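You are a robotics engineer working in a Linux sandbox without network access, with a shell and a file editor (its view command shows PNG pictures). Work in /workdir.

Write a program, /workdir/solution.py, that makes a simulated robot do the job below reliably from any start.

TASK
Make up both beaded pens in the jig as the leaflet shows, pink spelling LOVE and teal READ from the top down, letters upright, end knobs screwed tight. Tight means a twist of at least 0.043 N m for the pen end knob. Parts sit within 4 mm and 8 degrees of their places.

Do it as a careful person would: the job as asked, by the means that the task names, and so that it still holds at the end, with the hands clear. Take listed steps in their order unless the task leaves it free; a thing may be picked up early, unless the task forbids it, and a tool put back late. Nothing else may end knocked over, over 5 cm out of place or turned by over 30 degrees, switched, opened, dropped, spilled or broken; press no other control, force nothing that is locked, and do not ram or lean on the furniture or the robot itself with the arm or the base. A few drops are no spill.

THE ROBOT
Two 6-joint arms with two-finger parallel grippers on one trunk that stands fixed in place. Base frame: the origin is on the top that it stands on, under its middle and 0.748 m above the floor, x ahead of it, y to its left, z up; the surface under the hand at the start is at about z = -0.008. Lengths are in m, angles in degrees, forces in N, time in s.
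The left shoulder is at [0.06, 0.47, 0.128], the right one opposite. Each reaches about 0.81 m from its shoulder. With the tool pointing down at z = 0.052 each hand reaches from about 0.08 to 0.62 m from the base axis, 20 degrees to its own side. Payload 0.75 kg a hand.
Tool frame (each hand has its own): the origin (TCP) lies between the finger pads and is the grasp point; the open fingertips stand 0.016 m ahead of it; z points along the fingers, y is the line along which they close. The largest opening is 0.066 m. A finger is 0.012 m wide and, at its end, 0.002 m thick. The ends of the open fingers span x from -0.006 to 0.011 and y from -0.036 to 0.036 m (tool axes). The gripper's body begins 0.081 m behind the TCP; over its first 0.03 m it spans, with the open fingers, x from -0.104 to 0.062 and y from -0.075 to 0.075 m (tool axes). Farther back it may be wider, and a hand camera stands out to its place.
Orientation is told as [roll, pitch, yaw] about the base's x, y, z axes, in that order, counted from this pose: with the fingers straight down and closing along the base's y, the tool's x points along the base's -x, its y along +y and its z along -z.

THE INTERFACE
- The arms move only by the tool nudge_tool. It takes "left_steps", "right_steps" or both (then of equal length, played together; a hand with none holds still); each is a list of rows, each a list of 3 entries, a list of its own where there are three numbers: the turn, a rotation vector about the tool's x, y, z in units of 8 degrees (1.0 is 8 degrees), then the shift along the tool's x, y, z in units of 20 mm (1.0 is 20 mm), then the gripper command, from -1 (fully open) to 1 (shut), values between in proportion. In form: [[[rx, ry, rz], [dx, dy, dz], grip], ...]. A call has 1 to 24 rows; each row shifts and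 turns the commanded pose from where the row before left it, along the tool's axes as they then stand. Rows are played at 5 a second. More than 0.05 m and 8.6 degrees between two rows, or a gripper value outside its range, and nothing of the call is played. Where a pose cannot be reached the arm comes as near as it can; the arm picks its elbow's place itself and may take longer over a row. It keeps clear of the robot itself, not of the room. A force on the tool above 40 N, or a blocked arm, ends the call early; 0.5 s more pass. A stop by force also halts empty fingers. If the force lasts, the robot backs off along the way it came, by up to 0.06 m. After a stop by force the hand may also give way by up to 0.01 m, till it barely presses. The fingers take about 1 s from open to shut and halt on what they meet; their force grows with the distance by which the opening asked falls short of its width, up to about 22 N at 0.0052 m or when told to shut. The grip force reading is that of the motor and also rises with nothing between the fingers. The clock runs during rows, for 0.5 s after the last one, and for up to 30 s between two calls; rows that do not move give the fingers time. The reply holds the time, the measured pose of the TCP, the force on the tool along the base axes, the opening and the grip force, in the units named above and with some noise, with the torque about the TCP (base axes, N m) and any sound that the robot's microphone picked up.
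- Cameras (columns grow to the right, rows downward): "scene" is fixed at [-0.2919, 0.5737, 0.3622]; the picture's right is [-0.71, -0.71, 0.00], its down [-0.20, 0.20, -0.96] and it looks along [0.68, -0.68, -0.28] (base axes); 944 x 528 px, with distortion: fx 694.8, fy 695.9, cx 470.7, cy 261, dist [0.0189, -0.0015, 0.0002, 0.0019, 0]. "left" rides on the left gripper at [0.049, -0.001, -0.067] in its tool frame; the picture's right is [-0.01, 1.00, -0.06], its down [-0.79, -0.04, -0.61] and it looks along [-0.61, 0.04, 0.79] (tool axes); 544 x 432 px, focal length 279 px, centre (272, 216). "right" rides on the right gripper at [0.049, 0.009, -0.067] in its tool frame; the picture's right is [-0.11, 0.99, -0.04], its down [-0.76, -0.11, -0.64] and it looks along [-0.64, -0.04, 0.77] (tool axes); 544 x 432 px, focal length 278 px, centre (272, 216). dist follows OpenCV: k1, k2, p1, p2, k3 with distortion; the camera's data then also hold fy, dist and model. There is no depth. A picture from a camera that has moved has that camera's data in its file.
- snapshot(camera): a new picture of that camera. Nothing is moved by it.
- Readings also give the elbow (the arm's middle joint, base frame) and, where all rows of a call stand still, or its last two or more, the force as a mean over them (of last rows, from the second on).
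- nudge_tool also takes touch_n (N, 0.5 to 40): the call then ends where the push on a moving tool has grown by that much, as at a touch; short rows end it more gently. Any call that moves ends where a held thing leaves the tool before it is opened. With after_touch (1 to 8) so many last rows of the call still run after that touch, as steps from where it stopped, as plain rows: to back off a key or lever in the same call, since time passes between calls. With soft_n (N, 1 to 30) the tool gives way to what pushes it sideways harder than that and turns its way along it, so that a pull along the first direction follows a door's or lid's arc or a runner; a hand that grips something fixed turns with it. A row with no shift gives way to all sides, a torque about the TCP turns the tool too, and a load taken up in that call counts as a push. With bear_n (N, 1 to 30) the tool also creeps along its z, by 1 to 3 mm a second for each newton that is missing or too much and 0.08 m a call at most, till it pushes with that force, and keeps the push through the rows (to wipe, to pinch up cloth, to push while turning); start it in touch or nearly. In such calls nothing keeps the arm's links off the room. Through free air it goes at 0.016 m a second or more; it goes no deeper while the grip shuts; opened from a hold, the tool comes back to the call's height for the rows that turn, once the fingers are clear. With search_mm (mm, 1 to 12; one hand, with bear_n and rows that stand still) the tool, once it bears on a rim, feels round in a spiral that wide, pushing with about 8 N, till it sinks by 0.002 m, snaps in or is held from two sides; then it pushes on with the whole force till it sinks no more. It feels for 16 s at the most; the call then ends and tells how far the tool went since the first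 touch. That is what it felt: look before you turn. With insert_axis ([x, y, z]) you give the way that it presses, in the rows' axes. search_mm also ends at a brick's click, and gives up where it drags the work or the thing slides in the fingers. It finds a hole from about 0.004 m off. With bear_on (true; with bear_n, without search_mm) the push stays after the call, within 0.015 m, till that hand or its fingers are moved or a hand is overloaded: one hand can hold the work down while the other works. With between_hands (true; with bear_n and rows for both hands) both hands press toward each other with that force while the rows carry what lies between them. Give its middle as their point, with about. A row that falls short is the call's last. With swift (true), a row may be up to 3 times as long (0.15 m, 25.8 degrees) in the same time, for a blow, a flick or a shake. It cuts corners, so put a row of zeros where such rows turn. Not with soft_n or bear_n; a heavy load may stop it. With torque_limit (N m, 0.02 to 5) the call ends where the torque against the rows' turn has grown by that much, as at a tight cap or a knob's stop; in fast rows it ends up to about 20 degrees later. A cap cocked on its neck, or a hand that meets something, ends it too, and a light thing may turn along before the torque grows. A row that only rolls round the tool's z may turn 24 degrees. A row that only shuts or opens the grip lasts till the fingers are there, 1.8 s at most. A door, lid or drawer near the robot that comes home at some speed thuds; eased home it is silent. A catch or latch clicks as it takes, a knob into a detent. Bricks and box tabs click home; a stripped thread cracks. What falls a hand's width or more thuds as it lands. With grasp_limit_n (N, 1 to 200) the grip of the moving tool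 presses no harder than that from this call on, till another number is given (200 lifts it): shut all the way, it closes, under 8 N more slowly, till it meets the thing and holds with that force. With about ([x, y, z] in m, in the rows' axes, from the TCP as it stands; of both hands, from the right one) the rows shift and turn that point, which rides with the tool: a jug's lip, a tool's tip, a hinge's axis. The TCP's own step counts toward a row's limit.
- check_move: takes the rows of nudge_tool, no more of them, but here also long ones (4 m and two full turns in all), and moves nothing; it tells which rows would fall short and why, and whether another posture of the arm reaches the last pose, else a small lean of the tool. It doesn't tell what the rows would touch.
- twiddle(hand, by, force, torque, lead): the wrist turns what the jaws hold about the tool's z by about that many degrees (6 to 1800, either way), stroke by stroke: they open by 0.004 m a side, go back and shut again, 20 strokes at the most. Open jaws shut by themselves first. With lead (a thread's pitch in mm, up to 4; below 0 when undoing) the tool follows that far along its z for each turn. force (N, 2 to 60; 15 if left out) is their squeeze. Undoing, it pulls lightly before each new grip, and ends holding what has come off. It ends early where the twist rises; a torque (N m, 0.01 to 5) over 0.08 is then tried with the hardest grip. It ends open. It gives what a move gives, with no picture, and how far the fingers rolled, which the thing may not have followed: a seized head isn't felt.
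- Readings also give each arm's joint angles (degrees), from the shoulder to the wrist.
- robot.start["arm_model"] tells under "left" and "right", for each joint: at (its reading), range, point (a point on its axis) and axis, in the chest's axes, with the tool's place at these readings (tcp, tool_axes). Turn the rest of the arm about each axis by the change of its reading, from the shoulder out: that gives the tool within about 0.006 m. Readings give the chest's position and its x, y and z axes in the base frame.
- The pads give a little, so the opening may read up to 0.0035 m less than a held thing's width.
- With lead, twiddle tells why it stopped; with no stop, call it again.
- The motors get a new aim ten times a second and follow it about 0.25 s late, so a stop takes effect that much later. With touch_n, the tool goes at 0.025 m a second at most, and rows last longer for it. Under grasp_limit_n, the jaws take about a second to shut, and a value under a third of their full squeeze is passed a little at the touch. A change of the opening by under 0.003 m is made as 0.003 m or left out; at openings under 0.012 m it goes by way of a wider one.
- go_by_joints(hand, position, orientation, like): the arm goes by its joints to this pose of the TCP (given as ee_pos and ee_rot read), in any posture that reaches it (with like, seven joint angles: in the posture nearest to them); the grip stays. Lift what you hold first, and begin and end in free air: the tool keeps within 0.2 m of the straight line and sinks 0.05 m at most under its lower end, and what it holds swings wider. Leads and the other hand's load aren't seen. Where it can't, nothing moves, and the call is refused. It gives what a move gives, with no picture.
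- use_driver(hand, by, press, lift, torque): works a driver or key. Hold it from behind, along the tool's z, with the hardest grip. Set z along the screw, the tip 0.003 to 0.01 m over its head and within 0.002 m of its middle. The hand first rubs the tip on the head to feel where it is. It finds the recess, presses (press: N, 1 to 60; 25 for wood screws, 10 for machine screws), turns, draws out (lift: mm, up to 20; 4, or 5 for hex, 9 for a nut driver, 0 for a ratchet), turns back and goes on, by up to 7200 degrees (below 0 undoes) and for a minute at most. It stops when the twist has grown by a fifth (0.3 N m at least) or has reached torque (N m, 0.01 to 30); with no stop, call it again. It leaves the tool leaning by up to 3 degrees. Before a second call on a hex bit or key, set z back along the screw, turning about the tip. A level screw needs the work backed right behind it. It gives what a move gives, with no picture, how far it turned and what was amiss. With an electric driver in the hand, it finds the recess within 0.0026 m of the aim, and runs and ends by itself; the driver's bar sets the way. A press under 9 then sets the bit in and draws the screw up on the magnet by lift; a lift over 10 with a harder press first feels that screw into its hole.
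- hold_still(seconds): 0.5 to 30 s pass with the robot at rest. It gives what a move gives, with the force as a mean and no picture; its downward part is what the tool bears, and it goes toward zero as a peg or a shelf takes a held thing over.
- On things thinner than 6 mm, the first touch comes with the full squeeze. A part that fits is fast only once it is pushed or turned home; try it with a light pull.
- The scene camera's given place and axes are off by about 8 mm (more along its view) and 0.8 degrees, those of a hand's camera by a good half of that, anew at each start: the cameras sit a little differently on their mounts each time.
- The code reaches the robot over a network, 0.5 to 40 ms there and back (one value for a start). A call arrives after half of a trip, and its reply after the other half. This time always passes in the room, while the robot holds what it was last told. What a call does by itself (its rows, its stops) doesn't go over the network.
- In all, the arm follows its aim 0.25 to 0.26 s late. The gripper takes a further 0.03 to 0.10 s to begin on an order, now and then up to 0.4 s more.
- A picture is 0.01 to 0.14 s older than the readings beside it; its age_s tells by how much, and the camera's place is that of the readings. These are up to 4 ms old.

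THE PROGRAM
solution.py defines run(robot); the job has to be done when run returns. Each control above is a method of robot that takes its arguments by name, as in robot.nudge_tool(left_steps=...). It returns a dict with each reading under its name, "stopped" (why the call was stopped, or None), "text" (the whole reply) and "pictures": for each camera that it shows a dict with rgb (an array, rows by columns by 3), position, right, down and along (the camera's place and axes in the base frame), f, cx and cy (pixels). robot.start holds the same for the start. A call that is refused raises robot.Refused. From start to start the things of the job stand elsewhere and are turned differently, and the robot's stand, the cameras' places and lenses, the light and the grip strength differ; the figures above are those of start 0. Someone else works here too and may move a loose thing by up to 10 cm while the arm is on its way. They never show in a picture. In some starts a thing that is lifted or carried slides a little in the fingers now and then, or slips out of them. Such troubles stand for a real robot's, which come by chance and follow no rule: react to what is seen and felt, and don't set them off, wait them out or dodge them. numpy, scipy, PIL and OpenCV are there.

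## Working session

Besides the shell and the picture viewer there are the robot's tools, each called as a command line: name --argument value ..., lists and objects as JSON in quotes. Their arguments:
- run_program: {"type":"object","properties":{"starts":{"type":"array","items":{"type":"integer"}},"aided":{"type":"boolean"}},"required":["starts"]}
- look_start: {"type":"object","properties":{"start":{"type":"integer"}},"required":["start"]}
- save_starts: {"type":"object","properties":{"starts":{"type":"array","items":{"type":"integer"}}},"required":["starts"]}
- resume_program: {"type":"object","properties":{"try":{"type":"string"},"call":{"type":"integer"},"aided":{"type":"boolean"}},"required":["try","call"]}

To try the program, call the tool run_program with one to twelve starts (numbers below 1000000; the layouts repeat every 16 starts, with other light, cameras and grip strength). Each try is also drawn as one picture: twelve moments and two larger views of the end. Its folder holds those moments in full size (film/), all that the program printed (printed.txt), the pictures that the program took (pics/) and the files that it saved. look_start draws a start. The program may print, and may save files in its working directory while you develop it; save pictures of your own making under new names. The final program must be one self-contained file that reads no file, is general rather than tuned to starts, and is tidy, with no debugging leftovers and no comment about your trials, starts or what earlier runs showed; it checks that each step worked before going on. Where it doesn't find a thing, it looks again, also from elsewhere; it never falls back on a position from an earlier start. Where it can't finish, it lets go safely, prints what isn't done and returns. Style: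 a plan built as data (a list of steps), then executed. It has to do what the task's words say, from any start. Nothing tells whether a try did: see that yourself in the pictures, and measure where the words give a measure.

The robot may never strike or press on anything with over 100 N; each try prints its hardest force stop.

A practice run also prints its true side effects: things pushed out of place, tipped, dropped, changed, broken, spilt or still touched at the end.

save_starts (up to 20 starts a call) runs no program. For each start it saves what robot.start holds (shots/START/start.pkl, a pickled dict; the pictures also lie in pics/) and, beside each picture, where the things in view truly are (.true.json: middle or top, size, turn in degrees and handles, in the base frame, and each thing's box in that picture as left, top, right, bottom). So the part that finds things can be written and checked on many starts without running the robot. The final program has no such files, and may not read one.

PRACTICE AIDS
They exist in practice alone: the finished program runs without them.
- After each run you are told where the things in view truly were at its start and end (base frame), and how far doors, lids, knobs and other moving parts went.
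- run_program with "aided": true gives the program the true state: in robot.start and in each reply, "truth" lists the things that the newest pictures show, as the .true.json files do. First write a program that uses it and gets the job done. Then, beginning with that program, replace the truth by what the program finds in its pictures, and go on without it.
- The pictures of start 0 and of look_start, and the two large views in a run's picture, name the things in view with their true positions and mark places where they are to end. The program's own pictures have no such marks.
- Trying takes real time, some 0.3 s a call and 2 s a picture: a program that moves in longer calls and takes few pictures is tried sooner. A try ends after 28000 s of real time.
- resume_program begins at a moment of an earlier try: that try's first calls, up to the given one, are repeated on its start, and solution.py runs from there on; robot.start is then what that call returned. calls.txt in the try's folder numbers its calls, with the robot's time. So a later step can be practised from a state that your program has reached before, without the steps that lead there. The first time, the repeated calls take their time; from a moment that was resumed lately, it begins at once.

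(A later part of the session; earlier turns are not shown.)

```bash
cd /workdir && wc -l src/[0-9]*.py && cat src/10_geom.py src/20_shapes.py
```

```text
   145 src/10_geom.py
   151 src/20_shapes.py
   201 src/30_vision.py
   262 src/35_parts.py
    41 src/37_rod.py
   192 src/40_arm.py
   104 src/50_calib.py
   202 src/60_bench.py
   191 src/65_table.py
   306 src/70_hands.py
   310 src/80_job.py
  2105 total
"""Makes up two beaded pens in their jig.

The hand cameras are first set against the fingers and the jig, which tells where the
soft arms truly are. A plan of steps (barrels, beads, knobs) is then carried out; each
step looks for its part, watches it in the fingers and checks its own result.
"""
import itertools
from dataclasses import dataclass, replace
from functools import lru_cache

import cv2
import numpy as np
from numpy.linalg import inv, norm
from scipy.ndimage import binary_erosion, binary_fill_holes
from scipy.optimize import least_squares
from scipy.spatial.transform import Rotation

MM = 0.001
DEG = np.pi / 180
EX, EY, EZ = np.eye(3)


class Trouble(Exception):
    """Something did not work; the step in hand may be tried again."""


# ---------------------------------------------------------------- geometry

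def unit(v):
    return v / np.maximum(norm(v, axis=-1, keepdims=True), 1e-12)


def wrap(angle, period=2 * np.pi):
    return (angle + period / 2) % period - period / 2


def angle_between(a, b):
    return np.arccos(np.clip(unit(a) @ unit(b), -1, 1))


def turn(axis, angle):
    """Pose(s) turned about the coordinate axis 'x', 'y' or 'z'."""
    i, j = {"x": (1, 2), "y": (2, 0), "z": (0, 1)}[axis]
    pose = np.zeros(np.shape(angle) + (4, 4)) + np.eye(4)
    pose[..., i, i] = pose[..., j, j] = np.cos(angle)
    pose[..., j, i] = np.sin(angle)
    pose[..., i, j] = -pose[..., j, i]
    return pose


def shift(offset):
    pose = np.eye(4)
    pose[:3, 3] = offset
    return pose


def screw(six):
    """Pose from a shift and a rotation vector."""
    pose = shift(six[:3])
    pose[:3, :3] = cv2.Rodrigues(np.array(six[3:6], float))[0]
    return pose


def scaled(factor):
    return np.diag([factor, factor, factor, 1.0])


def carry(pose, points):
    return points @ pose[:3, :3].T + pose[:3, 3]


def rotvec(pose):
    return Rotation.from_matrix(pose[:3, :3]).as_rotvec()


def pose_error(goal, pose):
    """Shift and rotation vector, in base axes, that lead from pose to goal."""
    return np.r_[goal[:3, 3] - pose[:3, 3], rotvec(goal @ inv(pose))]


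def frame(origin, z_axis, x_hint):
    pose = shift(origin)
    z_axis = unit(z_axis)
    y_axis = unit(np.cross(z_axis, x_hint))
    pose[:3, :3] = np.c_[np.cross(y_axis, z_axis), y_axis, z_axis]
    return pose


def heading_of(vector):
    return np.arctan2(vector[1], vector[0])


# ---------------------------------------------------------------- the arms' build

SIDE = {"left": 1, "right": -1}
UPPER_ARM = np.array([0.05955, 0, 0.3])
FOREARM = 0.3
WRIST_TO_TCP = 0.1997
JOINT_RANGE = DEG * np.array([[-150, -85, 30, -165, 14, -168], [150, 67, 165, 165, 121, 168]])
TIPS = np.array([0.003, 0, 0.016])     # the middle between the fingertips, tool frame


def shoulder(hand):
    return np.array([0.06, 0.47 * SIDE[hand], 0.128])


def links(hand, q):
    """Poses of the shoulder, elbow, wrist and TCP for joint angles (..., 6)."""
    q = np.moveaxis(q, -1, 0)
    s = -SIDE[hand]
    upper = shift(shoulder(hand)) @ turn("z", s * q[0]) @ turn("y", q[1])
    elbow = upper @ shift(UPPER_ARM) @ turn("y", q[2])
    wrist = elbow @ shift(FOREARM * EZ) @ turn("z", s * q[3]) @ turn("y", q[4])
    return upper, elbow, wrist, wrist @ turn("z", s * q[5]) @ shift(WRIST_TO_TCP * EZ)


def forward(hand, q):
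    return links(hand, q)[3]


def inverse(hand, pose):
    """Joint angles for a TCP pose; beyond reach they are those of a straight elbow."""
    s = -SIDE[hand]
    wrist = pose[:3, 3] - WRIST_TO_TCP * pose[:3, 2] - shoulder(hand)
    upper, crank = norm(UPPER_ARM), np.arctan2(UPPER_ARM[0], UPPER_ARM[2])
    cosine = (wrist @ wrist - upper ** 2 - FOREARM ** 2) / (2 * upper * FOREARM)
    bend = np.arccos(np.clip(cosine, -1, 1))
    dip = (np.arctan2(norm(wrist[:2]), wrist[2])
           - np.arctan2(FOREARM * np.sin(bend), upper + FOREARM * np.cos(bend)))
    rest = (turn("z", heading_of(wrist)) @ turn("y", dip + bend)).T @ pose
    return np.array([s * heading_of(wrist), dip - crank, bend + crank,
                     s * heading_of(rest[:2, 2]), np.arccos(np.clip(rest[2, 2], -1, 1)),
                     s * np.arctan2(rest[2, 1], -rest[2, 0])])


def joint_room(q):
    """How far the joints stay inside their working range; negative outside it."""
    return min(np.min(q - JOINT_RANGE[0]), np.min(JOINT_RANGE[1] - q))


def hand_pose(tips, heading, lean=0.0):
    """Tool pose with the fingertips at a point, pointing down and leaning toward a heading."""
    return shift(tips) @ turn("z", heading) @ turn("y", np.pi - lean) @ shift(-TIPS)


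# ---------------------------------------------------------------- shapes
# Sizes are nominal: the whole set is larger or smaller by one factor, measured on the jig.

SOCKET_Y = {"pink": 42 * MM, "teal": -42 * MM}
SOCKET_TOP = 55.3 * MM
SOCKET_RADIUS = 13.8 * MM
PLATE = MM * np.array([[-41.4, -79.3, 0], [33.0, 79.3, 13.5]])
BEAD_EDGE, BEAD_HOLE = 14.6 * MM, 2.68 * MM
KNOB_RADIUS, KNOB_HEIGHT = 7.55 * MM, 17 * MM
ROD_RADIUS = 2 * MM
PEN_REST = 10 * MM                             # the rest that the barrels lie on
PEN_SEAT = 65 * MM                             # a seated barrel's middle, above the table
PEN_TOP = 178 * MM                             # a finished pen's top, above the table
COLLAR_END, ROD_END = 37.5 * MM, 104 * MM      # along a pen from its barrel's middle
LABEL_X, LABEL_HALF = -30.85 * MM, MM * np.array([6.95, 22.85])


def rectangle(low, high):
    return np.array([[low[0], low[1]], [high[0], low[1]], [high[0], high[1]], [low[0], high[1]]])


def polygon(radius, corners, centre=(0, 0)):
    angles = np.arange(corners) * 2 * np.pi / corners
    return np.c_[np.cos(angles), np.sin(angles)] * radius + centre


def prism_corners(outline, bottom, top):
    return np.array([[*point, z] for point in outline for z in (bottom, top)])


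def sides_of(outline):
    """Start, end and outward normal of each side of an anticlockwise polygon."""
    return [(a, b, unit(np.array([b[1] - a[1], a[0] - b[0], 0])))
            for a, b in zip(outline, np.roll(outline, -1, 0))]


def level_edges(outline, z, faces):
    """Edges round a polygon; faces(normal) gives the normals of the faces that meet there."""
    return [([*a, z], [*b, z], *faces(normal)) for a, b, normal in sides_of(outline)]


def upright_edges(outline, bottom, top):
    sides = sides_of(outline)
    return [([*a, bottom], [*a, top], normal, sides[i - 1][2])
            for i, (a, _, normal) in enumerate(sides)]


class Faceted:
    """A shape of straight edges, each given by its ends and the normals of its two faces."""

    def __init__(self, edges, step, margin=0.0, creases=1.0):
        rows = []
        for a, b, first, second in np.array(edges, float):
            count = max(1, round(norm(b - a) / step))
            for t in margin + (1 - 2 * margin) * (np.arange(count) + 0.5) / count:
                rows.append([a + t * (b - a), unit(b - a), first, second])
        self.points, self.tangents, self.first, self.second = np.swapaxes(rows, 0, 1)
        self.creases = creases

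    def outline(self, eye):
        """Edge points seen from eye: places, tangents, outward (on the rim) and weights."""
        sight = unit(eye - self.points)
        facing = np.c_[(sight * self.first).sum(1), (sight * self.second).sum(1)]
        rim = facing.min(1) < 0
        weight = np.where(rim, 1.0, self.creases) * (facing.max(1) > 0.12)
        return self.points, self.tangents, (self.first + self.second) * rim[:, None], weight


class Convex:
    """A convex shape given by its corners, with edges that may be seen on its faces."""

    def __init__(self, corners, count, markings=None):
        self.corners, self.count, self.markings = corners, count, markings
        self.middle = corners.mean(0)

    def outline(self, eye):
        seen = carry(inv(frame(eye, self.middle - eye, np.array([0.5, 0.7, 0.2]))), self.corners)
        flat = seen[:, :2] / seen[:, 2:]
        loop = cv2.convexHull(np.float32(1000 * flat), returnPoints=False).ravel()
        loop = np.r_[loop, loop[0]]
        run = np.r_[0, np.cumsum(norm(np.diff(flat[loop], axis=0), axis=1))]
        at = np.interp((np.arange(self.count) + 0.5) / self.count * run[-1], run, range(len(run)))
        first, second = self.corners[loop[at.astype(int)]], self.corners[loop[at.astype(int) + 1]]
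        points = first + (second - first) * (at % 1)[:, None]
        outward = unit(np.cross(second - first, points - eye))
        rim = (points, np.cross(outward, unit(points - eye)), outward, np.ones(self.count))
        if self.markings is None:
            return rim
        return tuple(np.concatenate(pair) for pair in zip(rim, self.markings.outline(eye)))


def turned(profile, corners=24):
    """Corners of a shape turned about z from a profile of (radius, height) in mm."""
    return MM * np.vstack([np.c_[polygon(radius, corners), np.full(corners, height)]
                           for radius, height in profile])


def bead_shape(edge=BEAD_EDGE, rounding=0.9 * MM, hole=BEAD_HOLE):
    """A cube with rounded edges and a hole along z, about its middle."""
    signs = np.array(list(itertools.product((1, -1), repeat=3)))
    corner = edge / 2 + rounding * (unit(np.maximum(signs[:-1], 0)) - 1)
    mouths = [side for up in (1, -1) for side in
              level_edges(polygon(hole, 14), up * edge / 2, lambda n: (up * EZ, up * EZ))]
    return Convex((signs[:, None] * corner).reshape(-1, 3), 48, Faceted(mouths, 1.0))


def finger_shape(side):
    """The edges by which a finger's end stands out in its own camera."""
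    near, tip, tip_in, tip_far, far = MM * np.array(
        [[14.3, 14.99, -14], [8.3, 1.73, 16], [8.3, -0.06, 16], [-1.53, -0.06, 16.1],
         [-12.39, 2.97, -14]]) * [1, side, 1]
    toward_camera = unit(np.array([0.55, 0, -0.8]))
    edges = [(a, b, toward_camera + 0.1 * outward, 0.1 * outward - toward_camera)
             for a, b, outward in ((near, tip, EX + side * EY), (tip_in, tip_far, -side * EY),
                                   (tip_far, far, -side * EY))]
    return Faceted(edges, 2 * MM, margin=0.06)


def finger_hulls(width):
    """Convex pieces (corner points, tool frame) that cover both fingers."""
    sections = MM * np.array([
        [[8.4, -0.1, 16], [8.4, 1.8, 16], [-1.6, -0.1, 16.1], [-1.6, 1.8, 16]],
        [[17.6, 4.5, -30], [17.6, 22.1, -30], [-18.2, 4.5, -30], [-18.2, 22, -30]],
        [[31, 6, -48], [31, 28, -48], [-29, 7, -58], [-29, 28, -58]]])
    return [(np.vstack(sections[i:i + 2]) + width / 2 * EY) * [1, side, 1]
            for side in (1, -1) for i in (0, 1)]


def socket_shape():
    outer = polygon(SOCKET_RADIUS, 6)
    edges = (level_edges(outer, SOCKET_TOP, lambda n: (EZ, n))
             + level_edges(outer, PLATE[1, 2], lambda n: (n, -EZ))
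             + upright_edges(outer, PLATE[1, 2], SOCKET_TOP)
             + level_edges(polygon(9.4 * MM, 6), SOCKET_TOP, lambda n: (EZ, EZ)))
    return Faceted(edges, 3 * MM, margin=0.1, creases=0.6)


BEAD = bead_shape()
KNOB = Convex(turned([(7.2, -8.5), (7.55, -8), (7.55, 4), (6.6, 6), (4.2, 7.7), (1.5, 8.5)]), 48)
BARREL = Convex(turned([(5.3, -34), (7, -30), (7, 33)], 6), 90)
FINGERS = {side: finger_shape(side) for side in (1, -1)}
SOCKET = socket_shape()
SOCKET_HULL = prism_corners(polygon(SOCKET_RADIUS, 6), PLATE[1, 2], SOCKET_TOP)
PLATE_HULL = prism_corners(rectangle(*PLATE), *PLATE[:, 2])
PLATE_SHAPE = Faceted(level_edges(rectangle(*PLATE), PLATE[1, 2], lambda n: (EZ, n))
                      + level_edges(rectangle(*PLATE), 0, lambda n: (n, -EZ)),
                      4 * MM, margin=0.04, creases=0)
LABEL = Faceted(level_edges(rectangle(-LABEL_HALF, LABEL_HALF), PLATE[1, 2],
                            lambda n: (EZ + 0.01 * n, 0.01 * n - EZ)), 3 * MM, margin=0.05)
```

```bash
cd /workdir && cat src/30_vision.py src/35_parts.py
```

```text
# ---------------------------------------------------------------- pictures

# Hue (degrees), its tolerance and the least saturation of each paint, after white balance.
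PAINTS = {"pink": (338, 27, 0.22), "teal": (184, 24, 0.2), "red": (355, 17, 0.38),
          "orange": (26, 11, 0.45), "yellow": (50, 12, 0.42), "green": (133, 26, 0.24),
          "blue": (219, 16, 0.33), "purple": (268, 28, 0.22), "gold": (42, 17, 0.38)}


def sample(image, pixels, how=cv2.INTER_LINEAR):
    pixels = pixels.astype(np.float32)
    if pixels.ndim == 2:
        return sample(image, pixels[None], how)[0]
    return cv2.remap(image, pixels[..., 0], pixels[..., 1], how)


class View:
    """A hand camera's picture with the posture that it was taken in."""

    def __init__(self, picture, arm):
        self.arm, self.q, self.width = arm, arm.q.copy(), arm.width
        self.focal = picture["f"]
        self.centre = np.array([picture["cx"], picture["cy"]]) - 0.5
        self.raw = np.array(picture["rgb"], np.uint8)

    @property
    def rgb(self):
        return cv2.GaussianBlur(np.float32(self.raw), (0, 0), 0.6)

    @property
    @lru_cache(4)
    def slopes(self):
        return [cv2.Scharr(self.rgb, -1, *order, scale=1 / 32) for order in ((1, 0), (0, 1))]

    @property
    def pose(self):
        return self.arm.pose_at(self.q) @ self.arm.mount

    def project(self, points):
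        """Pixels of points given in the camera's frame."""
        return points[..., :2] / np.maximum(points[..., 2:], 2 * MM) * self.focal + self.centre

    def pixels(self, points):
        return self.project(carry(inv(self.pose), points))

    def on_level(self, pixels, z):
        """Where the rays through these pixels meet a level plane."""
        pose = self.pose
        flat = (np.asarray(pixels, float) - self.centre) / self.focal
        rays = np.concatenate([flat, np.ones_like(flat[..., :1])], -1) @ pose[:3, :3].T
        return pose[:3, 3] + rays * (z - pose[2, 3]) / np.minimum(rays[..., 2:], -1e-3)

    def covered(self, hulls, margin=2):
        """Mask of what convex bodies (corner points, camera frame) cover."""
        mask = np.zeros(self.raw.shape[:2], np.uint8)
        for corners in hulls:
            if corners[:, 2].min() > 0:
                hull = cv2.convexHull(np.int32(np.round(self.project(corners))))
                cv2.fillConvexPoly(mask, hull, 1)
        return cv2.dilate(mask, np.ones((2 * margin + 1,) * 2, np.uint8)) > 0

    def clear(self, hulls=(), margin=2):
        """Mask of what neither the own fingers nor these bodies (base frame) hide."""
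        own = [carry(inv(self.arm.mount), hull) for hull in finger_hulls(self.width)]
        to_camera = inv(self.pose)
        mask = ~self.covered(own + [carry(to_camera, hull) for hull in hulls], margin)
        mask[:2] = mask[-2:] = mask[:, :2] = mask[:, -2:] = False
        return mask.astype(np.float32)

    @lru_cache(2)
    def hsv(self):
        balanced = cv2.transform(self.rgb, np.diag(self.arm.balance / 255))
        return cv2.split(cv2.cvtColor(balanced, cv2.COLOR_RGB2HSV))

    @lru_cache(12)
    def marks(self, paint):
        """How much each pixel looks like a letter or a hole within that paint, from 0 to 1."""
        hue, saturation, value = self.hsv()
        if paint != "white":
            value = value * saturation * np.maximum(np.cos((hue - PAINTS[paint][0]) * DEG), 0)
        broadest = 15 if paint == "white" else 21
        ground = cv2.morphologyEx(value, cv2.MORPH_CLOSE, np.ones((broadest, broadest)))
        return np.clip(1.5 * (ground - value) / (ground + 0.01), 0, 1).astype(np.float32)

    @lru_cache(24)
    def tint(self, paint):
        """How much each pixel looks like that paint, from 0 to 1."""
        hue, saturation, value = self.hsv()
        bright = value / np.percentile(value[::4, ::4], 70)
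        if paint == "black":
            like = np.clip(1.5 - 1.5 * bright, 0, 1)
        elif paint == "white":
            like = np.clip((0.4 - saturation) / 0.12, 0, 1) * np.clip(5 * bright - 1.7, 0, 1)
        else:
            middle, tolerance, least = PAINTS[paint]
            if paint == "gold":
                ground = (saturation * np.cos((hue - middle) * DEG))[self.clear() > 0]
                least += 0.5 * max(np.median(ground[::7]), 0)
            astray = 180 - abs(180 - abs(hue - middle))
            like = (np.clip(2 - 1.5 * astray / tolerance, 0, 1)
                    * np.clip(0.5 + (saturation - least) / 0.16, 0, 1) * (value > 0.1))
            if paint == "gold":
                like = np.maximum(like, binary_erosion(binary_fill_holes(like > 0.4)))
        return like.astype(np.float32)


def patches(mask, least):
    """Pixel lists (column, row) of the connected patches of a mask."""
    count, labels, stats, _ = cv2.connectedComponentsWithStats(mask.astype(np.uint8))
    return [np.argwhere(labels == i)[:, ::-1] for i in range(1, count)
            if stats[i, cv2.CC_STAT_AREA] >= least]


# ---------------------------------------------------------------- fitting shapes to pictures

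@dataclass
class Sight:
    """A shape in a picture, with the mask of where it can be seen and its paint."""
    view: View
    shape: object
    clear: np.ndarray
    paint: str = None

    def match(self, pose, reach):
        """Seeks the picture's edges within reach (pixels) across the shape's edges."""
        view = self.view
        points, tangents, outward, weight = self.shape.outline(inv(pose)[:3, 3])
        pixels = view.project(carry(pose, points))
        seen = (weight > 0) & (sample(self.clear, pixels) > 0.99)
        if not seen.any():
            return None
        points, pixels, outward, weight = points[seen], pixels[seen], outward[seen], weight[seen]
        along = view.project(carry(pose, points + 1e-4 * tangents[seen])) - pixels
        across = unit(along[:, ::-1] * [1, -1])
        out = view.project(carry(pose, points + 1e-4 * unit(outward))) - pixels
        across *= np.where((across * out).sum(1) < 0, -1, 1)[:, None]

        offsets = np.arange(-reach - 0.5, reach + 0.6, 0.5)
        probes = pixels[:, None] + across[:, None] * offsets[:, None]
        slope = sum(sample(image, probes, cv2.INTER_CUBIC) * across[:, None, i:i + 1]
                    for i, image in enumerate(view.slopes))
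        strength = norm(slope, axis=-1)
        before, here, after = strength[:, :-2], strength[:, 1:-1], strength[:, 2:]
        probes = probes[:, 1:-1]
        peak = (here > before) & (here >= after) & (sample(self.clear, probes) > 0.5)
        bend = np.minimum(before - 2 * here + after, -1e-6)
        gaps = np.where(peak, offsets[1:-1] + 0.25 * (before - after) / bend, 0)
        score = peak * np.sqrt(here) * np.exp(-(gaps / reach) ** 2)
        if self.paint:
            tint, step = view.tint(self.paint), 1.5 * across[:, None]
            fall = sample(tint, probes - step) - sample(tint, probes + step)
            score *= np.where(outward.any(1)[:, None], np.clip(0.25 + fall, 0.05, 1), 1)
        best = np.arange(len(points)), score.argmax(1)
        trust = np.clip((here[best] * peak[best] - 2.5) / 6, 0, 1)
        return points, across, gaps[best], weight, trust


@dataclass
class Fit:
    x: np.ndarray
    spread: np.ndarray      # standard deviation of each number of x
    found: np.ndarray       # for each sight, how many edge points lie on an edge of the picture
    sought: np.ndarray      # and how many were looked for

    def share(self, sights=slice(None)):
        return np.sum(self.found[sights]) / max(np.sum(self.sought[sights]), 6)


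def fit_shapes(sights, poses, guess, sigma, reaches, prior=None):
    """Finds the numbers x at which each sight's shape, at poses(x), lies on its picture.

    poses(x) lists the shapes' poses in their cameras' frames. x starts at guess and is
    held to prior within about sigma; reaches are the search widths of the rounds.
    """
    x = np.array(guess, float)
    prior = x.copy() if prior is None else prior
    sigma = np.asarray(sigma, float)
    found, sought = np.zeros((2, len(sights)))
    for reach in reaches:
        base = np.array(poses(x))
        change = np.array([poses(x + step) for step in np.diag(1e-3 * sigma)]) - base
        normal, pull = np.eye(len(x)), (prior - x) / sigma
        for i, sight in enumerate(sights):
            matched = sight.match(base[i], reach)
            if matched is None:
                found[i] = sought[i] = 0
                continue
            points, across, gaps, weight, trust = matched
            seen = carry(base[i], points)
            lever = np.c_[across, -(across * seen[:, :2]).sum(1) / seen[:, 2]]
            lever *= 1e3 * sight.view.focal / seen[:, 2:]
            outer = lever[:, :, None] * np.c_[points, np.ones(len(points))][:, None]
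            jacobian = outer.reshape(-1, 12) @ change[:, i, :3].reshape(-1, 12).T
            noise = 0.25 * reach
            firm = weight * trust / (1 + (gaps / noise) ** 2) / (1.5 * noise) ** 2
            normal += jacobian.T @ (jacobian * firm[:, None])
            pull += jacobian.T @ (firm * gaps)
            found[i], sought[i] = weight @ (trust * np.exp(-gaps ** 2)), weight.sum()
        x += sigma * np.linalg.solve(normal, pull)
    return Fit(x, sigma * np.sqrt(np.diag(inv(normal))), found, sought)


# ---------------------------------------------------------------- recognising the parts

LETTERING = """
+#########+.....  .....++++++.....  .#######++#####.  .++++++++++++++.
+#########+.....  ....########....  +#######++#####+  .##############.
+#########+.....  ...##########...  +#######++#####+  .##############.
.+########+.....  ..#####++#####..  .#######.+#####.  ..+####+...+###.
..+#####........  .+####...+####+.  ..#####+..+###..  ...####+....###.
..+#####........  .+####....####+.  ..+####+..+###..  ...####+....###.
..+#####........  .#####....#####.  ..+#####..###+..  ..+#####++......
..+#####........  .####+....#####.  ...#####..###...  ...#######......
..+#####....+++.  .####+....#####.  ...#####..###...  ...#######......
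..+#####...+###+  .#####....#####.  ...+####++##+...  ..+#####+...+++.
..+#####...+###+  .+####....####+.  ...+####+###+...  ...####+....###.
..+#####...####+  .+####+..+####+.  ....########....  ..+####+....###.
.##############+  ..#####++#####..  ....########....  ..+#####++++###.
+##############+  ..+##########...  ....+######+....  .##############.
.##############+  ...+########....  .....######+....  .##############.
.##############.  .....++++++.....  .....######.....  .+############+.

+###########....  ...#######+.....  .##########+....
+############+..  ...########.....  +###########+...
+#############..  ...########+....  +############+..
.######+######..  ...+#######+....  .#############+.
..#####..#####..  ....+#++####....  ..#####..######.
..#####..+####..  ....##+.####....  ..#####..+#####.
..#####++#####..  ....##..####+...  ..#####...#####+
..###########...  ...+##..####+...  ..#####...#####+
..###########...  ...+##++#####...  ..#####...#####+
..###########+..  ...##########...  ..#####...#####+
..#####.+####+..  ..+###+++####+..  ..#####..+#####.
..####+..####+..  ..+##....####+..  ..#####..######.
.######+.######.  .+###+..+#####+.  .#############+.
.#######.######+  .#####..#######.  +#############..
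.#######.+#####.  .#####..#######.  +###########+...
.######+..+####.  .+####..#######.  .#########++....
"""
GLYPHS = {letter: np.float32([[".+#".index(sign) / 2 for sign in row.split()[i]]
                              for row in block.splitlines()])
          for letters, block in zip(("LOVE", "RAD"), LETTERING.strip().split("\n\n"))
          for i, letter in enumerate(letters)}
BLACK_LETTERS = "EAO"
LETTER_FACES = [frame(BEAD_EDGE / 2 * n, n, np.cross(EZ, n)) for n in (EX, EY, -EX, -EY)]


@dataclass(frozen=True)
class Kind:
    form: str
    paint: str
    letter: str = ""

    def __str__(self):
        return " ".join(filter(None, (self.paint, self.letter, self.form)))

    @property
    def shape(self):
        return {"bead": BEAD, "knob": KNOB, "barrel": BARREL}[self.form]

    def prints(self):
        """What is not in the part's paint: square pictures, each with the frame of its face."""
        hole = cv2.circle(np.zeros((31, 31), np.float32), (15, 15), 5, 1.0, -1)
        if self.form != "bead":
            return [(hole, frame(-KNOB_HEIGHT / 2 * EZ, -EZ, EX))] * (self.form == "knob")
        return ([(hole, frame(BEAD_EDGE / 2 * n, n, EX)) for n in (EZ, -EZ)]
                + [(np.pad(GLYPHS[self.letter], 4), face) for face in LETTER_FACES])


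def sketch(view, kind, pose):
    """How a part would look: the corner of its window, its silhouette and its print there."""
    seen = inv(view.pose) @ pose
    pixels = view.project(carry(seen, kind.shape.corners))
    border = 3 + int(0.1 * np.ptp(pixels, axis=0).min())
    corner = np.floor(pixels.min(0)).astype(int) - border
    size = np.minimum(np.ceil(pixels.max(0)).astype(int) + border + 1 - corner, 500)
    body = np.zeros(size[::-1], np.uint8)
    cv2.fillConvexPoly(body, cv2.convexHull(np.int32(16 * (pixels - corner))), 255, cv2.LINE_AA, 4)
    ink = np.zeros(size[::-1], np.float32)
    square = rectangle((-0.5, -0.5), (0.5, 0.5))
    for picture, face in kind.prints():
        face = seen @ face
        if unit(face[:3, 2]) @ unit(face[:3, 3]) < -0.15:
            quad = view.project(carry(face, BEAD_EDGE * np.c_[square, np.zeros(4)])) - corner
            warp = cv2.getPerspectiveTransform(
                np.float32((square * [1, -1] + 0.5) * len(picture) - 0.5), np.float32(quad))
            ink += cv2.warpPerspective(picture, warp, tuple(size))
    return corner, np.float32(body / 255), cv2.GaussianBlur(ink, (0, 0), 0.8)


def window(image, corner, size):
    return cv2.warpAffine(image, np.c_[np.eye(2), -corner], tuple(size), flags=cv2.INTER_NEAREST)


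def correlation(seen, shown, expected, region):
    """Correlation of a pattern with what a picture shows of its region, for every shift."""
    def total(picture, pattern):
        return cv2.matchTemplate(shown * picture, region * pattern, cv2.TM_CCORR)

    area = np.maximum(total(1, 1), 1)
    mean_seen, mean_expected = total(seen, 1) / area, total(1, expected) / area
    together = total(seen, expected) / area - mean_seen * mean_expected
    spread = (np.maximum(total(seen ** 2, 1) / area - mean_seen ** 2, 0.015)
              * np.maximum(total(1, expected ** 2) / area - mean_expected ** 2, 0.025))
    return together / np.sqrt(spread) * np.minimum(1, 2 * area / (region.sum() + 1))


def likeness(view, kind, pose, clear, reach=0):
    """How well the picture agrees with a part shifted by up to reach pixels, and that shift."""
    corner, body, ink = sketch(view, kind, pose)
    images = clear, view.tint(kind.paint), view.marks(kind.paint)
    shown, paint, marks = (window(image, corner - reach, np.add(body.shape[::-1], 2 * reach))
                           for image in images)
    rim = 5 + 2 * (min(body.shape) // 14)
    scores = []
    if kind.paint != "white":
        scores.append(correlation(paint, shown, body - 0.6 * ink,
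                                  cv2.dilate(body, np.ones((rim, rim)))))
    if kind.form == "bead":
        scores.append(correlation(marks, shown, ink, cv2.erode(body, np.ones((3, 3)))))
    _, best, _, place = cv2.minMaxLoc(np.mean(scores, 0))
    return best, np.array(place) - reach


def reading(scenes, kind, pose):
    """How well the faces of a bead show its letter, the right way up for this pose."""
    grid = (np.dstack(np.meshgrid(range(48), range(47, -1, -1), 23.5)) - 23.5) * BEAD_EDGE / 48
    glyph = np.pad(cv2.resize(GLYPHS[kind.letter], (32, 32)), 3)
    glyph *= -1 if kind.letter in BLACK_LETTERS else 1
    marks, weights = [0.5], [1.0]
    for (view, clear), face in itertools.product(scenes, pose @ LETTER_FACES):
        pixels = view.pixels(carry(face, grid))
        if (angle_between(face[:3, 2], view.pose[:3, 3] - face[:3, 3]) < 70 * DEG
                and sample(clear, pixels[6:-6, 6:-6]).mean() > 0.9):
            sides = norm(pixels[[0, -1], [-1, 0]] - pixels[0, 0], axis=1) + 1
            expected = cv2.GaussianBlur(glyph, (0, 0), 40 / sides[0], sigmaY=40 / sides[1])
            seen = np.float32(sample(view.raw, pixels, cv2.INTER_CUBIC).mean(2))
            marks.append(cv2.matchTemplate(seen, expected, cv2.TM_CCOEFF_NORMED).max())
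            weights.append(sides.min() ** 2)
    return np.average(marks, weights=weights)


def match_part(view, kind, poses, clear, within, level=True):
    """The best of some poses of a part, each moved by up to a distance, and its likeness.

    A part is moved on its level, or else at its distance from the camera.
    """
    camera, results = view.pose, []
    for pose in poses:
        seen = carry(inv(camera), pose[:3, 3])
        if seen[2] < 0.03 or abs(seen[:2]).max() > 1.2 * seen[2]:
            continue
        score, step = likeness(view, kind, pose, clear, int(within * view.focal / seen[2]) + 1)
        moved = pose.copy()
        moved[:3, 3] = (view.on_level(view.project(seen) + step, pose[2, 3]) if level else
                        carry(camera, seen + np.r_[step * seen[2] / view.focal, 0]))
        results.append((score, moved))
    return max(results, key=lambda result: result[0], default=(0.0, poses[0]))


def fit_pose(sights, pose, sigma, axes=np.eye(4), reaches=(4, 3, 2, 2), prior=None):
    """Sets shapes that share a pose onto their edges, starting from that pose.

    sigma tells how far it may shift (mm) from prior along these axes and turn (degrees).
    """
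    cameras = [inv(sight.view.pose) for sight in sights]
    pivot = frame(pose[:3, 3], axes[:3, 2], axes[:3, 0])
    rest = inv(pivot) @ pose
    offset = np.zeros(3) if prior is None else carry(inv(pivot), prior[:3, 3])
    fit = fit_shapes(sights, lambda x: [camera @ pivot @ screw(x) @ rest for camera in cameras],
                     np.zeros(6), np.repeat([MM, DEG], 3) * sigma, reaches, np.r_[offset, 0, 0, 0])
    return pivot @ screw(fit.x) @ rest, fit


def sight_of(view, kind, clear):
    return Sight(view, kind.shape, clear, None if kind.paint == "white" else kind.paint)


def lying(kind, place, heading, tilt, level, size):
    """The pose of a part that rests on a level with its axis tilted toward a heading."""
    pose = turn("z", heading) @ turn("y", tilt) @ turn("z", 90 * DEG) @ scaled(size)
    return shift([*place[:2], level - carry(pose, kind.shape.corners)[:, 2].min()]) @ pose


def tilt_of(pose):
    return angle_between(pose[:3, 2], EZ)


def on_side(pose):
    return 45 * DEG < tilt_of(pose) < 135 * DEG


def ways_to_lie(kind, place, level, size, tilts=(0, 90, 180), step=15):
    for tilt in tilts:
        for heading in range(0, 360 if tilt == 90 else 90 if kind.form == "bead" else 1, step):
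            yield lying(kind, place, heading * DEG, tilt * DEG, level, size)


def fitting_colours(view, kind, pose, clear):
    """From 0 to 1: whether a part's plain surface shows its paint, with bare table round it."""
    corner, body, ink = sketch(view, kind, pose)

    def share(paint, region):
        region = region * window(clear, corner, body.shape[::-1]) > 0.8
        return (window(view.tint(paint), corner, body.shape[::-1])[region].sum() + 2) / (region.sum() + 2)

    return (min(1, share(kind.paint, cv2.erode(body - ink, np.ones((2, 2)))) / 0.6)
            * min(1, 0.7 + 0.5 * share("white", 1 - cv2.dilate(body, np.ones((5, 5))))))


def judge(view, kind, poses, clear, within):
    """The best of some poses of a part on the table, with a mark from 0 to 1."""
    score, pose = match_part(view, kind, poses, clear, within)
    return score and score * fitting_colours(view, kind, pose, clear), pose


def glimpses(view, kind, clear, level, size, tilts):
    """Likeness and rough pose of what may be parts of a kind in a view of the table."""
    mask = np.uint8((view.marks if kind.paint == "white" else view.tint)(kind.paint) * clear > 0.45)
    mask = cv2.morphologyEx(mask, cv2.MORPH_CLOSE, np.ones((5, 5), np.uint8))
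    for patch in patches(mask, 10):
        points = view.on_level(patch, level + 8 * MM)
        middle = points.mean(0)
        breadth = np.sqrt(len(patch)) * carry(inv(view.pose), middle)[2] / view.focal
        if not (-0.02 < middle[0] < 0.57 and abs(middle[1]) < 0.66
                and norm(middle - view.pose[:3, 3]) < 0.42
                and breadth > (3 if kind.paint == "white" else 8) * MM):
            continue
        if kind.form == "barrel":
            along = np.linalg.svd(points - middle, full_matrices=False)[2][0]
            poses = [lying(kind, middle, heading_of(along), 90 * DEG, level, size)]
        elif breadth < 30 * MM:
            poses = list(ways_to_lie(kind, middle, level, size, tilts, 30))
        else:
            continue
        score, pose = judge(view, kind, poses, clear, 7 * MM)
        if score > 0.45:
            yield score, pose


def showing(scenes, kind, pose):
    """The scenes that have a good view of a part at this pose."""
    return [(view, clear) for view, clear in scenes
            if sample(clear, view.pixels(carry(pose, kind.shape.corners))).mean() > 0.7
            and norm(pose[:3, 3] - view.pose[:3, 3]) < 0.42]


def sightings(scenes, kind, level, size, tilts=(0,)):
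    """Marks and poses, best first, of what looks like a kind of part in all views that show it.

    Each scene is a view with the mask of where the table is seen in it.
    """
    levels = (level + PEN_REST, level) if kind.form == "barrel" else (level,)
    guesses = [guess for view, clear in scenes for level in levels
               for guess in glimpses(view, kind, clear, level, size, tilts)]
    results = []
    for _, pose in sorted(guesses, key=lambda guess: -guess[0]):
        if all(norm(pose[:3, 3] - other[:3, 3]) > 9 * MM for _, other in results):
            marks = [judge(view, kind, [pose], clear, 3 * MM)[0]
                     for view, clear in showing(scenes, kind, pose)]
            results.append((np.mean(marks) if marks else 0.4, pose))
    return sorted(results, key=lambda result: -result[0])
```

```bash
cd /workdir && cat src/37_rod.py src/40_arm.py src/50_calib.py
```

```text
# ---------------------------------------------------------------- a pen's bright rod

def rod_evidence(view, clear, ends, axes, length):
    """How clearly a view shows the outline of the last stretch of each of some rods.

    The rods are given by their ends and their axes, whose length is the size of the set.
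    """
    eye = view.pose[:3, 3]
    domes = ends - ROD_RADIUS * axes
    side = unit(np.cross(axes, domes - eye))[:, None]
    up = unit(np.cross(domes - eye, side[:, 0]))[:, None]
    stem = domes[:, None] - np.linspace(0, length, 14)[:, None] * axes[:, None]
    arc = np.linspace(-70, 70, 6)[:, None] * DEG
    stretches = (stem, side), (stem, -side), (domes[:, None], np.cos(arc) * up + np.sin(arc) * side)

    def edge(pixels, outward):
        across, down = (sample(slope, pixels) for slope in view.slopes)
        normal = norm(across * outward[..., :1] + down * outward[..., 1:], axis=-1)
        strength = np.maximum(1.5 * normal - 0.5 * np.hypot(*norm([across, down], axis=-1)), 0)
        return strength / (strength + 7) * sample(clear, pixels)

    marks = []
    for middles, outward in stretches:
        rim = view.pixels(middles + ROD_RADIUS * norm(axes[0]) * outward)
        outward = unit(rim - view.pixels(middles))
        marks.append(np.mean(edge(rim, outward) - 0.5 * edge(rim + 2.5 * outward, outward), 1))
    return (np.sum(marks, 0) + np.min(marks, 0)) / 4


def find_rod_end(scenes, pen, length, within):
    """Where the rod ends of a pen that has about this pose, and how clearly it is seen there."""
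    pivot, guess = carry(pen, np.outer([-25 * MM, ROD_END], EZ))
    for reach, step in ((within, 0.5 * MM), (np.full(3, 0.5 * MM), 0.1 * MM)):
        grid = np.meshgrid(*(np.arange(-far, far + step / 2, step) for far in reach))
        ends = guess + np.stack(grid, -1).reshape(-1, 3)
        marks = np.mean([rod_evidence(view, clear, ends, norm(pen[:3, 2]) * unit(ends - pivot), length)
                         for view, clear in scenes], 0)
        guess = ends[marks.argmax()]
    return guess, marks.max()


# ---------------------------------------------------------------- one arm

# A joint follows its command only once that leads or trails it by about this much.
PLAY = DEG * np.array([[-0.16, -0.9, -0.38, -0.05, -0.18, -0.15],
                       [0.16, 0.4, 0.38, 0.05, 0.1, 0.15]])
# How large the errors of an arm may be: of its joints, its foot's place and its camera's seat.
ERROR_SIGMA = np.r_[DEG * np.array([0.9, 0.5, 0.4, 3, 2, 3]),
                    MM * np.array([4, 4, 1.5]), DEG * np.array([0.25, 0.25, 0.1]),
                    MM * np.array([0.4, 0.4, 0.8]), DEG * np.array([0.15, 0.2, 0.1])]
FULL_OPENING = 0.066
# Balls (x, y, z, radius in the tool frame) that cover the hand, and one finger when shut.
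HAND_BALLS = MM * np.array([[51, 0, -73, 16], [-90, 0, -115, 32], [-45, 0, -120, 22],
                            *([0, y, -88, 24] for y in (-61, -30, 0, 30, 61)),
                            [0, 0, -120, 30], [0, 0, -155, 38], [0, 0, -200, 42]])
FINGER_BALLS = MM * np.array([[1, 1, 14, 3], [6, 1, 14, 3], [-1, 2.5, 8, 4.5], [6, 2.5, 8, 4.5],
                              [-2, 5, 0, 6.5], [6, 5, 0, 6.5], [1, 7, -12, 13], [0, 12, -28, 18],
                              [0, 16, -50, 27]])
GAZE = np.array([-0.37, 0, 0.93])      # where the camera sees past the fingers, tool frame


def camera_pose(picture):
    return frame(np.array(picture["position"]), np.array(picture["along"]),
                 np.array(picture["right"]))


class Arm:
    """Moves one arm and knows, once calibrated, where its tool and camera truly are."""

    def __init__(self, robot, hand):
        self.robot, self.hand = robot, hand
        self.errors = np.zeros(len(ERROR_SIGMA))
        self.play, self.lead = PLAY.copy(), np.zeros(6)
        self.balance = np.ones(3)
        self.load = np.zeros((0, 4))
        self.note(robot.start)
        self.opening = self.width
        self.told_mount = inv(forward(hand, self.q)) @ camera_pose(self.picture())
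        self.mount = self.told_mount

    def picture(self):
        return self.robot.snapshot(camera=self.hand)["pictures"][self.hand]

    def note(self, reply):
        def reading(name):
            return np.array(reply[f"{self.hand}_{name}"])

        roll, pitch, yaw = DEG * reading("ee_rot")
        told = (shift(reading("ee_pos")) @ turn("z", yaw) @ turn("y", pitch) @ turn("x", roll)
                @ turn("y", np.pi))
        self.q = inverse(self.hand, told)
        self.width = float(reading("gripper_width"))
        self.force = reading("ft_force")
        self.reply = reply

    def look(self):
        picture = self.picture()
        self.q = inverse(self.hand, camera_pose(picture) @ inv(self.told_mount))
        return View(picture, self)

    def pose_at(self, q, errors=None):
        offsets, foot, seat = np.split(self.errors if errors is None else errors, 3)
        return self.footing(foot) @ forward(self.hand, q + offsets) @ screw(seat)

    def footing(self, error):
        return shift(shoulder(self.hand)) @ screw(error) @ shift(-shoulder(self.hand))

    @property
    def pose(self):
        return self.pose_at(self.q)

    def joints_for(self, pose):
        offsets, foot, seat = np.split(self.errors, 3)
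        return inverse(self.hand, inv(self.footing(foot)) @ pose @ inv(screw(seat))) - offsets

    def reaches(self, pose):
        return joint_room(self.joints_for(pose)) > 0

    def balls(self, q, opening=None):
        """Middles (..., count, 3) and radii of balls that cover the arm.

        The hand is taken as it is now, with its load, or else empty at the given opening.
        """
        upper, elbow, wrist, tcp = links(self.hand, q + self.errors[:6])
        finger = FINGER_BALLS + [0, (opening or max(self.opening, self.width)) / 2, 0, 0]
        balls = np.vstack([HAND_BALLS, finger, finger * [1, -1, 1, 1], *([] if opening else [self.load])])
        parts = np.linspace(0.2, 1, 5)
        middles = [tcp[..., :3, :3] @ balls[:, :3].T + tcp[..., :3, 3:]]
        middles += [a[..., :3, 3:] * (1 - parts) + b[..., :3, 3:] * parts
                    for a, b in ((wrist, elbow), (elbow, upper))]
        middles = np.swapaxes(np.concatenate(middles, -1), -1, -2)
        return carry(self.footing(self.errors[6:12]), middles), np.r_[balls[:, 3], [0.05] * 10]

    def aimed_at(self, target, distance, heading, lean, roll=0.0):
        """The tool pose from which the camera sees a point clear of the fingers."""
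        pose = hand_pose(np.zeros(3), heading, lean) @ turn("z", roll)
        return shift(target - carry(pose, self.mount[:3, 3] + distance * GAZE)) @ pose

    def bearing(self, point):
        return heading_of(point - shoulder(self.hand))

    def send(self, rows, **options):
        """Plays rows of (turn, shift)."""
        grip = float(np.clip(1 - 2 * self.opening / FULL_OPENING, -1, 1))
        steps = [[(row[:3] / (8 * DEG)).tolist(), (row[3:] / 0.02).tolist(), grip] for row in rows]
        for first in range(0, len(steps), 24):
            options[f"{self.hand}_steps"] = steps[first:first + 24]
            try:
                self.note(self.robot.nudge_tool(**options))
            except self.robot.Refused as refusal:
                raise Trouble(refusal) from refusal
            if self.reply["stopped"]:
                self.lead = np.zeros(6)
                raise Trouble(self.reply["stopped"])

    def follow(self, path, stride=0.035, rest=2, **options):
        """Goes through joint postures, leading each joint by its play."""
        aims, at, lead = [self.q + self.lead], self.q, self.lead
        for q in path:
            lead = np.where(abs(q - at) < 0.02 * DEG, lead, np.where(q < at, *self.play))
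            probe = forward(self.hand, np.linspace(aims[-1], q + lead, 9))
            moves = np.array([pose_error(b, a) for a, b in zip(probe, probe[1:])])
            count = max(8 * norm(moves[:, :3], axis=1).max() / stride,
                        8 * norm(moves[:, 3:], axis=1).max() / (7.5 * DEG),
                        abs(q - at).max() / (10 * DEG))
            aims += list(np.linspace(aims[-1], q + lead, int(count) + 2)[1:])
            at = q
        poses = forward(self.hand, np.array(aims))
        rows = [np.r_[rotvec(step), step[:3, 3]] for step in inv(poses[:-1]) @ poses[1:]]
        self.lead = lead
        self.send(rows + [np.zeros(6)] * rest, **options)

    def line_to(self, goal):
        """Joint postures along the straight way to a pose."""
        start = self.pose
        error = pose_error(goal, start)
        count = int(max(norm(error[:3]) / 0.015, norm(error[3:]) / (6 * DEG))) + 1
        path = []
        for part in np.arange(1, count + 1) / count:
            pose = screw(np.r_[0, 0, 0, part * error[3:]]) @ start
            pose[:3, 3] = start[:3, 3] + part * error[:3]
            path.append(self.joints_for(pose))
        return path

    def slide(self, goal, stride=0.016, **options):
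        self.follow(self.line_to(goal), stride, **options)

    def correct(self, goal, slack, **options):
        """One small move toward a pose that spares the joints with much play from reversing.

        slack tells how much each of the six errors (base axes, at the fingertips) matters.
        """
        pose = self.pose @ shift(TIPS)
        error = pose_error(goal @ shift(TIPS), pose) / slack
        jacobian = np.array([pose_error(self.pose_at(self.q + step) @ shift(TIPS), pose)
                             for step in 1e-4 * np.eye(6)]).T / 1e-4 / slack[:, None]
        choices, band = [], np.ptp(self.play, axis=0)
        for frozen in itertools.product((0, 1), repeat=3):
            stiff = np.diag(0.7 / DEG + 1e5 * np.r_[frozen, 0, 0, 0])
            move = np.linalg.solve(jacobian.T @ jacobian + stiff ** 2, jacobian.T @ error)
            reverses = (move * self.lead <= 0) & (abs(move) > 0.02 * DEG)
            doubt = norm(jacobian, axis=0) * 0.15 * band * reverses
            choices.append((norm(jacobian @ move - error) ** 2 + doubt @ doubt, move, reverses))
        _, move, reverses = min(choices, key=lambda choice: choice[0])
        aim = self.q + move
        self.follow([aim], 0.008, **options)
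        band += 0.15 * reverses * np.sign(move) * (aim - self.q)
        self.play = PLAY * np.clip(band / np.ptp(PLAY, axis=0), 0.3, 1.8)

    def settle(self, goal, across=0.5 * MM, height=1.5 * MM, rounds=8):
        """Creeps to a pose till the fingertips are within the tolerances; gives the last view."""
        slack = np.r_[across, across, height, np.full(3, 1.0 * DEG)]
        for _ in range(rounds):
            if self.force[2] > 8:
                raise Trouble(f"the {self.hand} hand bears on something")
            view = self.look()
            error = pose_error(goal @ shift(TIPS), self.pose @ shift(TIPS))
            if norm(error[:2]) < across and abs(error[2]) < height and norm(error[3:]) < 1.5 * DEG:
                return view
            self.correct(goal, slack)
        return self.look()

    def grip(self, opening, **options):
        self.opening = opening
        self.send([np.zeros(6)] * 2, **options)

    def twist(self, count):
        """The torque against a clockwise roll of the tool, as the mean of some readings."""
        torques = [self.robot.hold_still(seconds=0.5)[f"{self.hand}_wrist_torque"]
                   for _ in range(count)]
        return -np.mean(torques, 0) @ forward(self.hand, self.q)[:3, 2]


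# ---------------------------------------------------------------- calibration

def fit_mount(arm, views):
    """Finds where the camera truly sits, and its colour cast, from the fingers in its views."""
    whole = np.ones(views[0].raw.shape[:2], np.float32)
    sights = [Sight(view, FINGERS[side], whole, "black") for view in views for side in FINGERS]

    def poses(x):
        tool = inv(arm.told_mount @ screw(x))
        return [tool @ shift(side * view.width / 2 * EY) for view in views for side in FINGERS]

    sigma = np.r_[4 * MM, 4 * MM, 6 * MM, np.full(3, 0.35 * DEG)]
    fits = [fit_shapes(sights, poses, np.r_[0, down, 0, 0, 0, 0], sigma,
                       (24, 24, 16, 16, 10, 10, 6, 6, 4, 3, 2, 2), np.zeros(6))
            for down in (0, -5 * MM, 5 * MM)]
    fit = max(fits, key=Fit.share)
    arm.mount = arm.told_mount @ screw(fit.x)
    grey = np.mean([np.median(view.rgb[cv2.erode(1 - view.clear(), np.ones((15, 15))) > 0], 0)
                    for view in views], 0)
    arm.balance = grey.mean() / grey
    return fit.share()


def jig_pose(numbers):
    """Pose of the jig, size included, from x, y, z, heading and size."""
    return shift(numbers[:3]) @ turn("z", numbers[3]) @ scaled(numbers[4])


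JIG_PARTS = [(PLATE_SHAPE, None, np.eye(4))] + [
    part for paint, y in SOCKET_Y.items()
    for part in ((LABEL, paint, shift([LABEL_X, y, 0])), (SOCKET, "gold", shift(y * EY)))]


def jig_sights(view, jig):
    sockets = [carry(jig @ shift(y * EY), SOCKET_HULL) for y in SOCKET_Y.values()]
    free, behind = view.clear(), view.clear(sockets)
    return [Sight(view, shape, free if shape is SOCKET else behind, paint)
            for shape, paint, _ in JIG_PARTS]


def label_pairs(view):
    """Guesses of the jig from pink and teal patches that lie as its two labels do."""
    places = {}
    for paint in SOCKET_Y:
        mask = np.uint8((view.tint(paint) > 0.5) & (view.clear() > 0))
        mask = cv2.morphologyEx(mask, cv2.MORPH_CLOSE, np.ones((5, 5), np.uint8))
        boxes = [cv2.minAreaRect(np.float32(view.on_level(patch, PLATE[1, 2])[:, :2]))
                 for patch in patches(mask, 40)]
        places[paint] = [np.array(middle) for middle, size, _ in boxes
                         if 0.03 < max(size) < 0.062 and 0.007 < min(size) < 0.026]
    for pink, teal in itertools.product(places["pink"], places["teal"]):
        size = norm(pink - teal) / (2 * SOCKET_Y["pink"])
        if 0.75 < size < 1.3:
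            numbers = np.r_[(pink + teal) / 2, 0, wrap(heading_of(pink - teal) - 90 * DEG), size]
            numbers[:3] = carry(jig_pose(numbers), -LABEL_X * EX)
            yield jig_pose(numbers)


def spot_jig(view, expected=None):
    """The best match of the jig in one picture: its share of edges and its seeming pose."""
    best = (0.0, None)
    to_camera = inv(view.pose)
    for jig in [*label_pairs(view), *([] if expected is None else [expected])]:
        fit = fit_shapes(jig_sights(view, jig),
                         lambda x: [to_camera @ jig @ screw(x) @ at for _, _, at in JIG_PARTS],
                         np.zeros(6), np.r_[np.full(3, 0.01), np.full(3, 5 * DEG)],
                         (8, 8, 6, 6, 4, 4, 3, 2, 2))
        share = min(fit.share(), 1.3 * fit.share([2]), 1.3 * fit.share([4]))
        if share > best[0]:
            best = (share, jig @ screw(fit.x))
    return best


def fit_arms(spotted):
    """Calibrates the arms on views of the jig, given with its seeming poses; gives its numbers."""
    arms = list(dict.fromkeys(view.arm for view, _ in spotted))
    marks = np.vstack([PLATE_HULL[1::2]] + [[0, y, SOCKET_TOP] for y in SOCKET_Y.values()])
    pixels = [view.project(carry(seeming, marks)) for view, seeming in spotted]
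    first = spotted[0][0].pose @ spotted[0][1]
    prior = np.r_[first[:2, 3], 0, heading_of(first[:, 0]), 1, np.tile(0 * ERROR_SIGMA, len(arms))]
    sigma = np.r_[0.05, 0.05, 0.02, 0.3, 0.06, np.tile(ERROR_SIGMA, len(arms))]

    def jigs(x):
        errors = dict(zip(arms, x[5:].reshape(len(arms), -1)))
        return [inv(view.arm.pose_at(view.q, errors[view.arm]) @ view.arm.mount) @ jig_pose(x)
                for view, _ in spotted]

    def misfit(change):
        gaps = [view.project(carry(jig, marks)) - seen
                for (view, _), jig, seen in zip(spotted, jigs(prior + sigma * change), pixels)]
        return np.r_[np.ravel(gaps), change]

    rough = least_squares(misfit, np.zeros(len(prior)), loss="soft_l1", f_scale=2, ftol=1e-4).x
    guess = prior + sigma * rough
    for arm, errors in zip(arms, guess[5:].reshape(len(arms), -1)):
        arm.errors = errors
    fit = fit_shapes([sight for view, _ in spotted for sight in jig_sights(view, jig_pose(guess))],
                     lambda x: [jig @ at for jig in jigs(x) for _, _, at in JIG_PARTS],
                     guess, sigma, (4, 3, 2, 2), prior)
    for arm, errors in zip(arms, fit.x[5:].reshape(len(arms), -1)):
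        arm.errors = errors
    return fit
```

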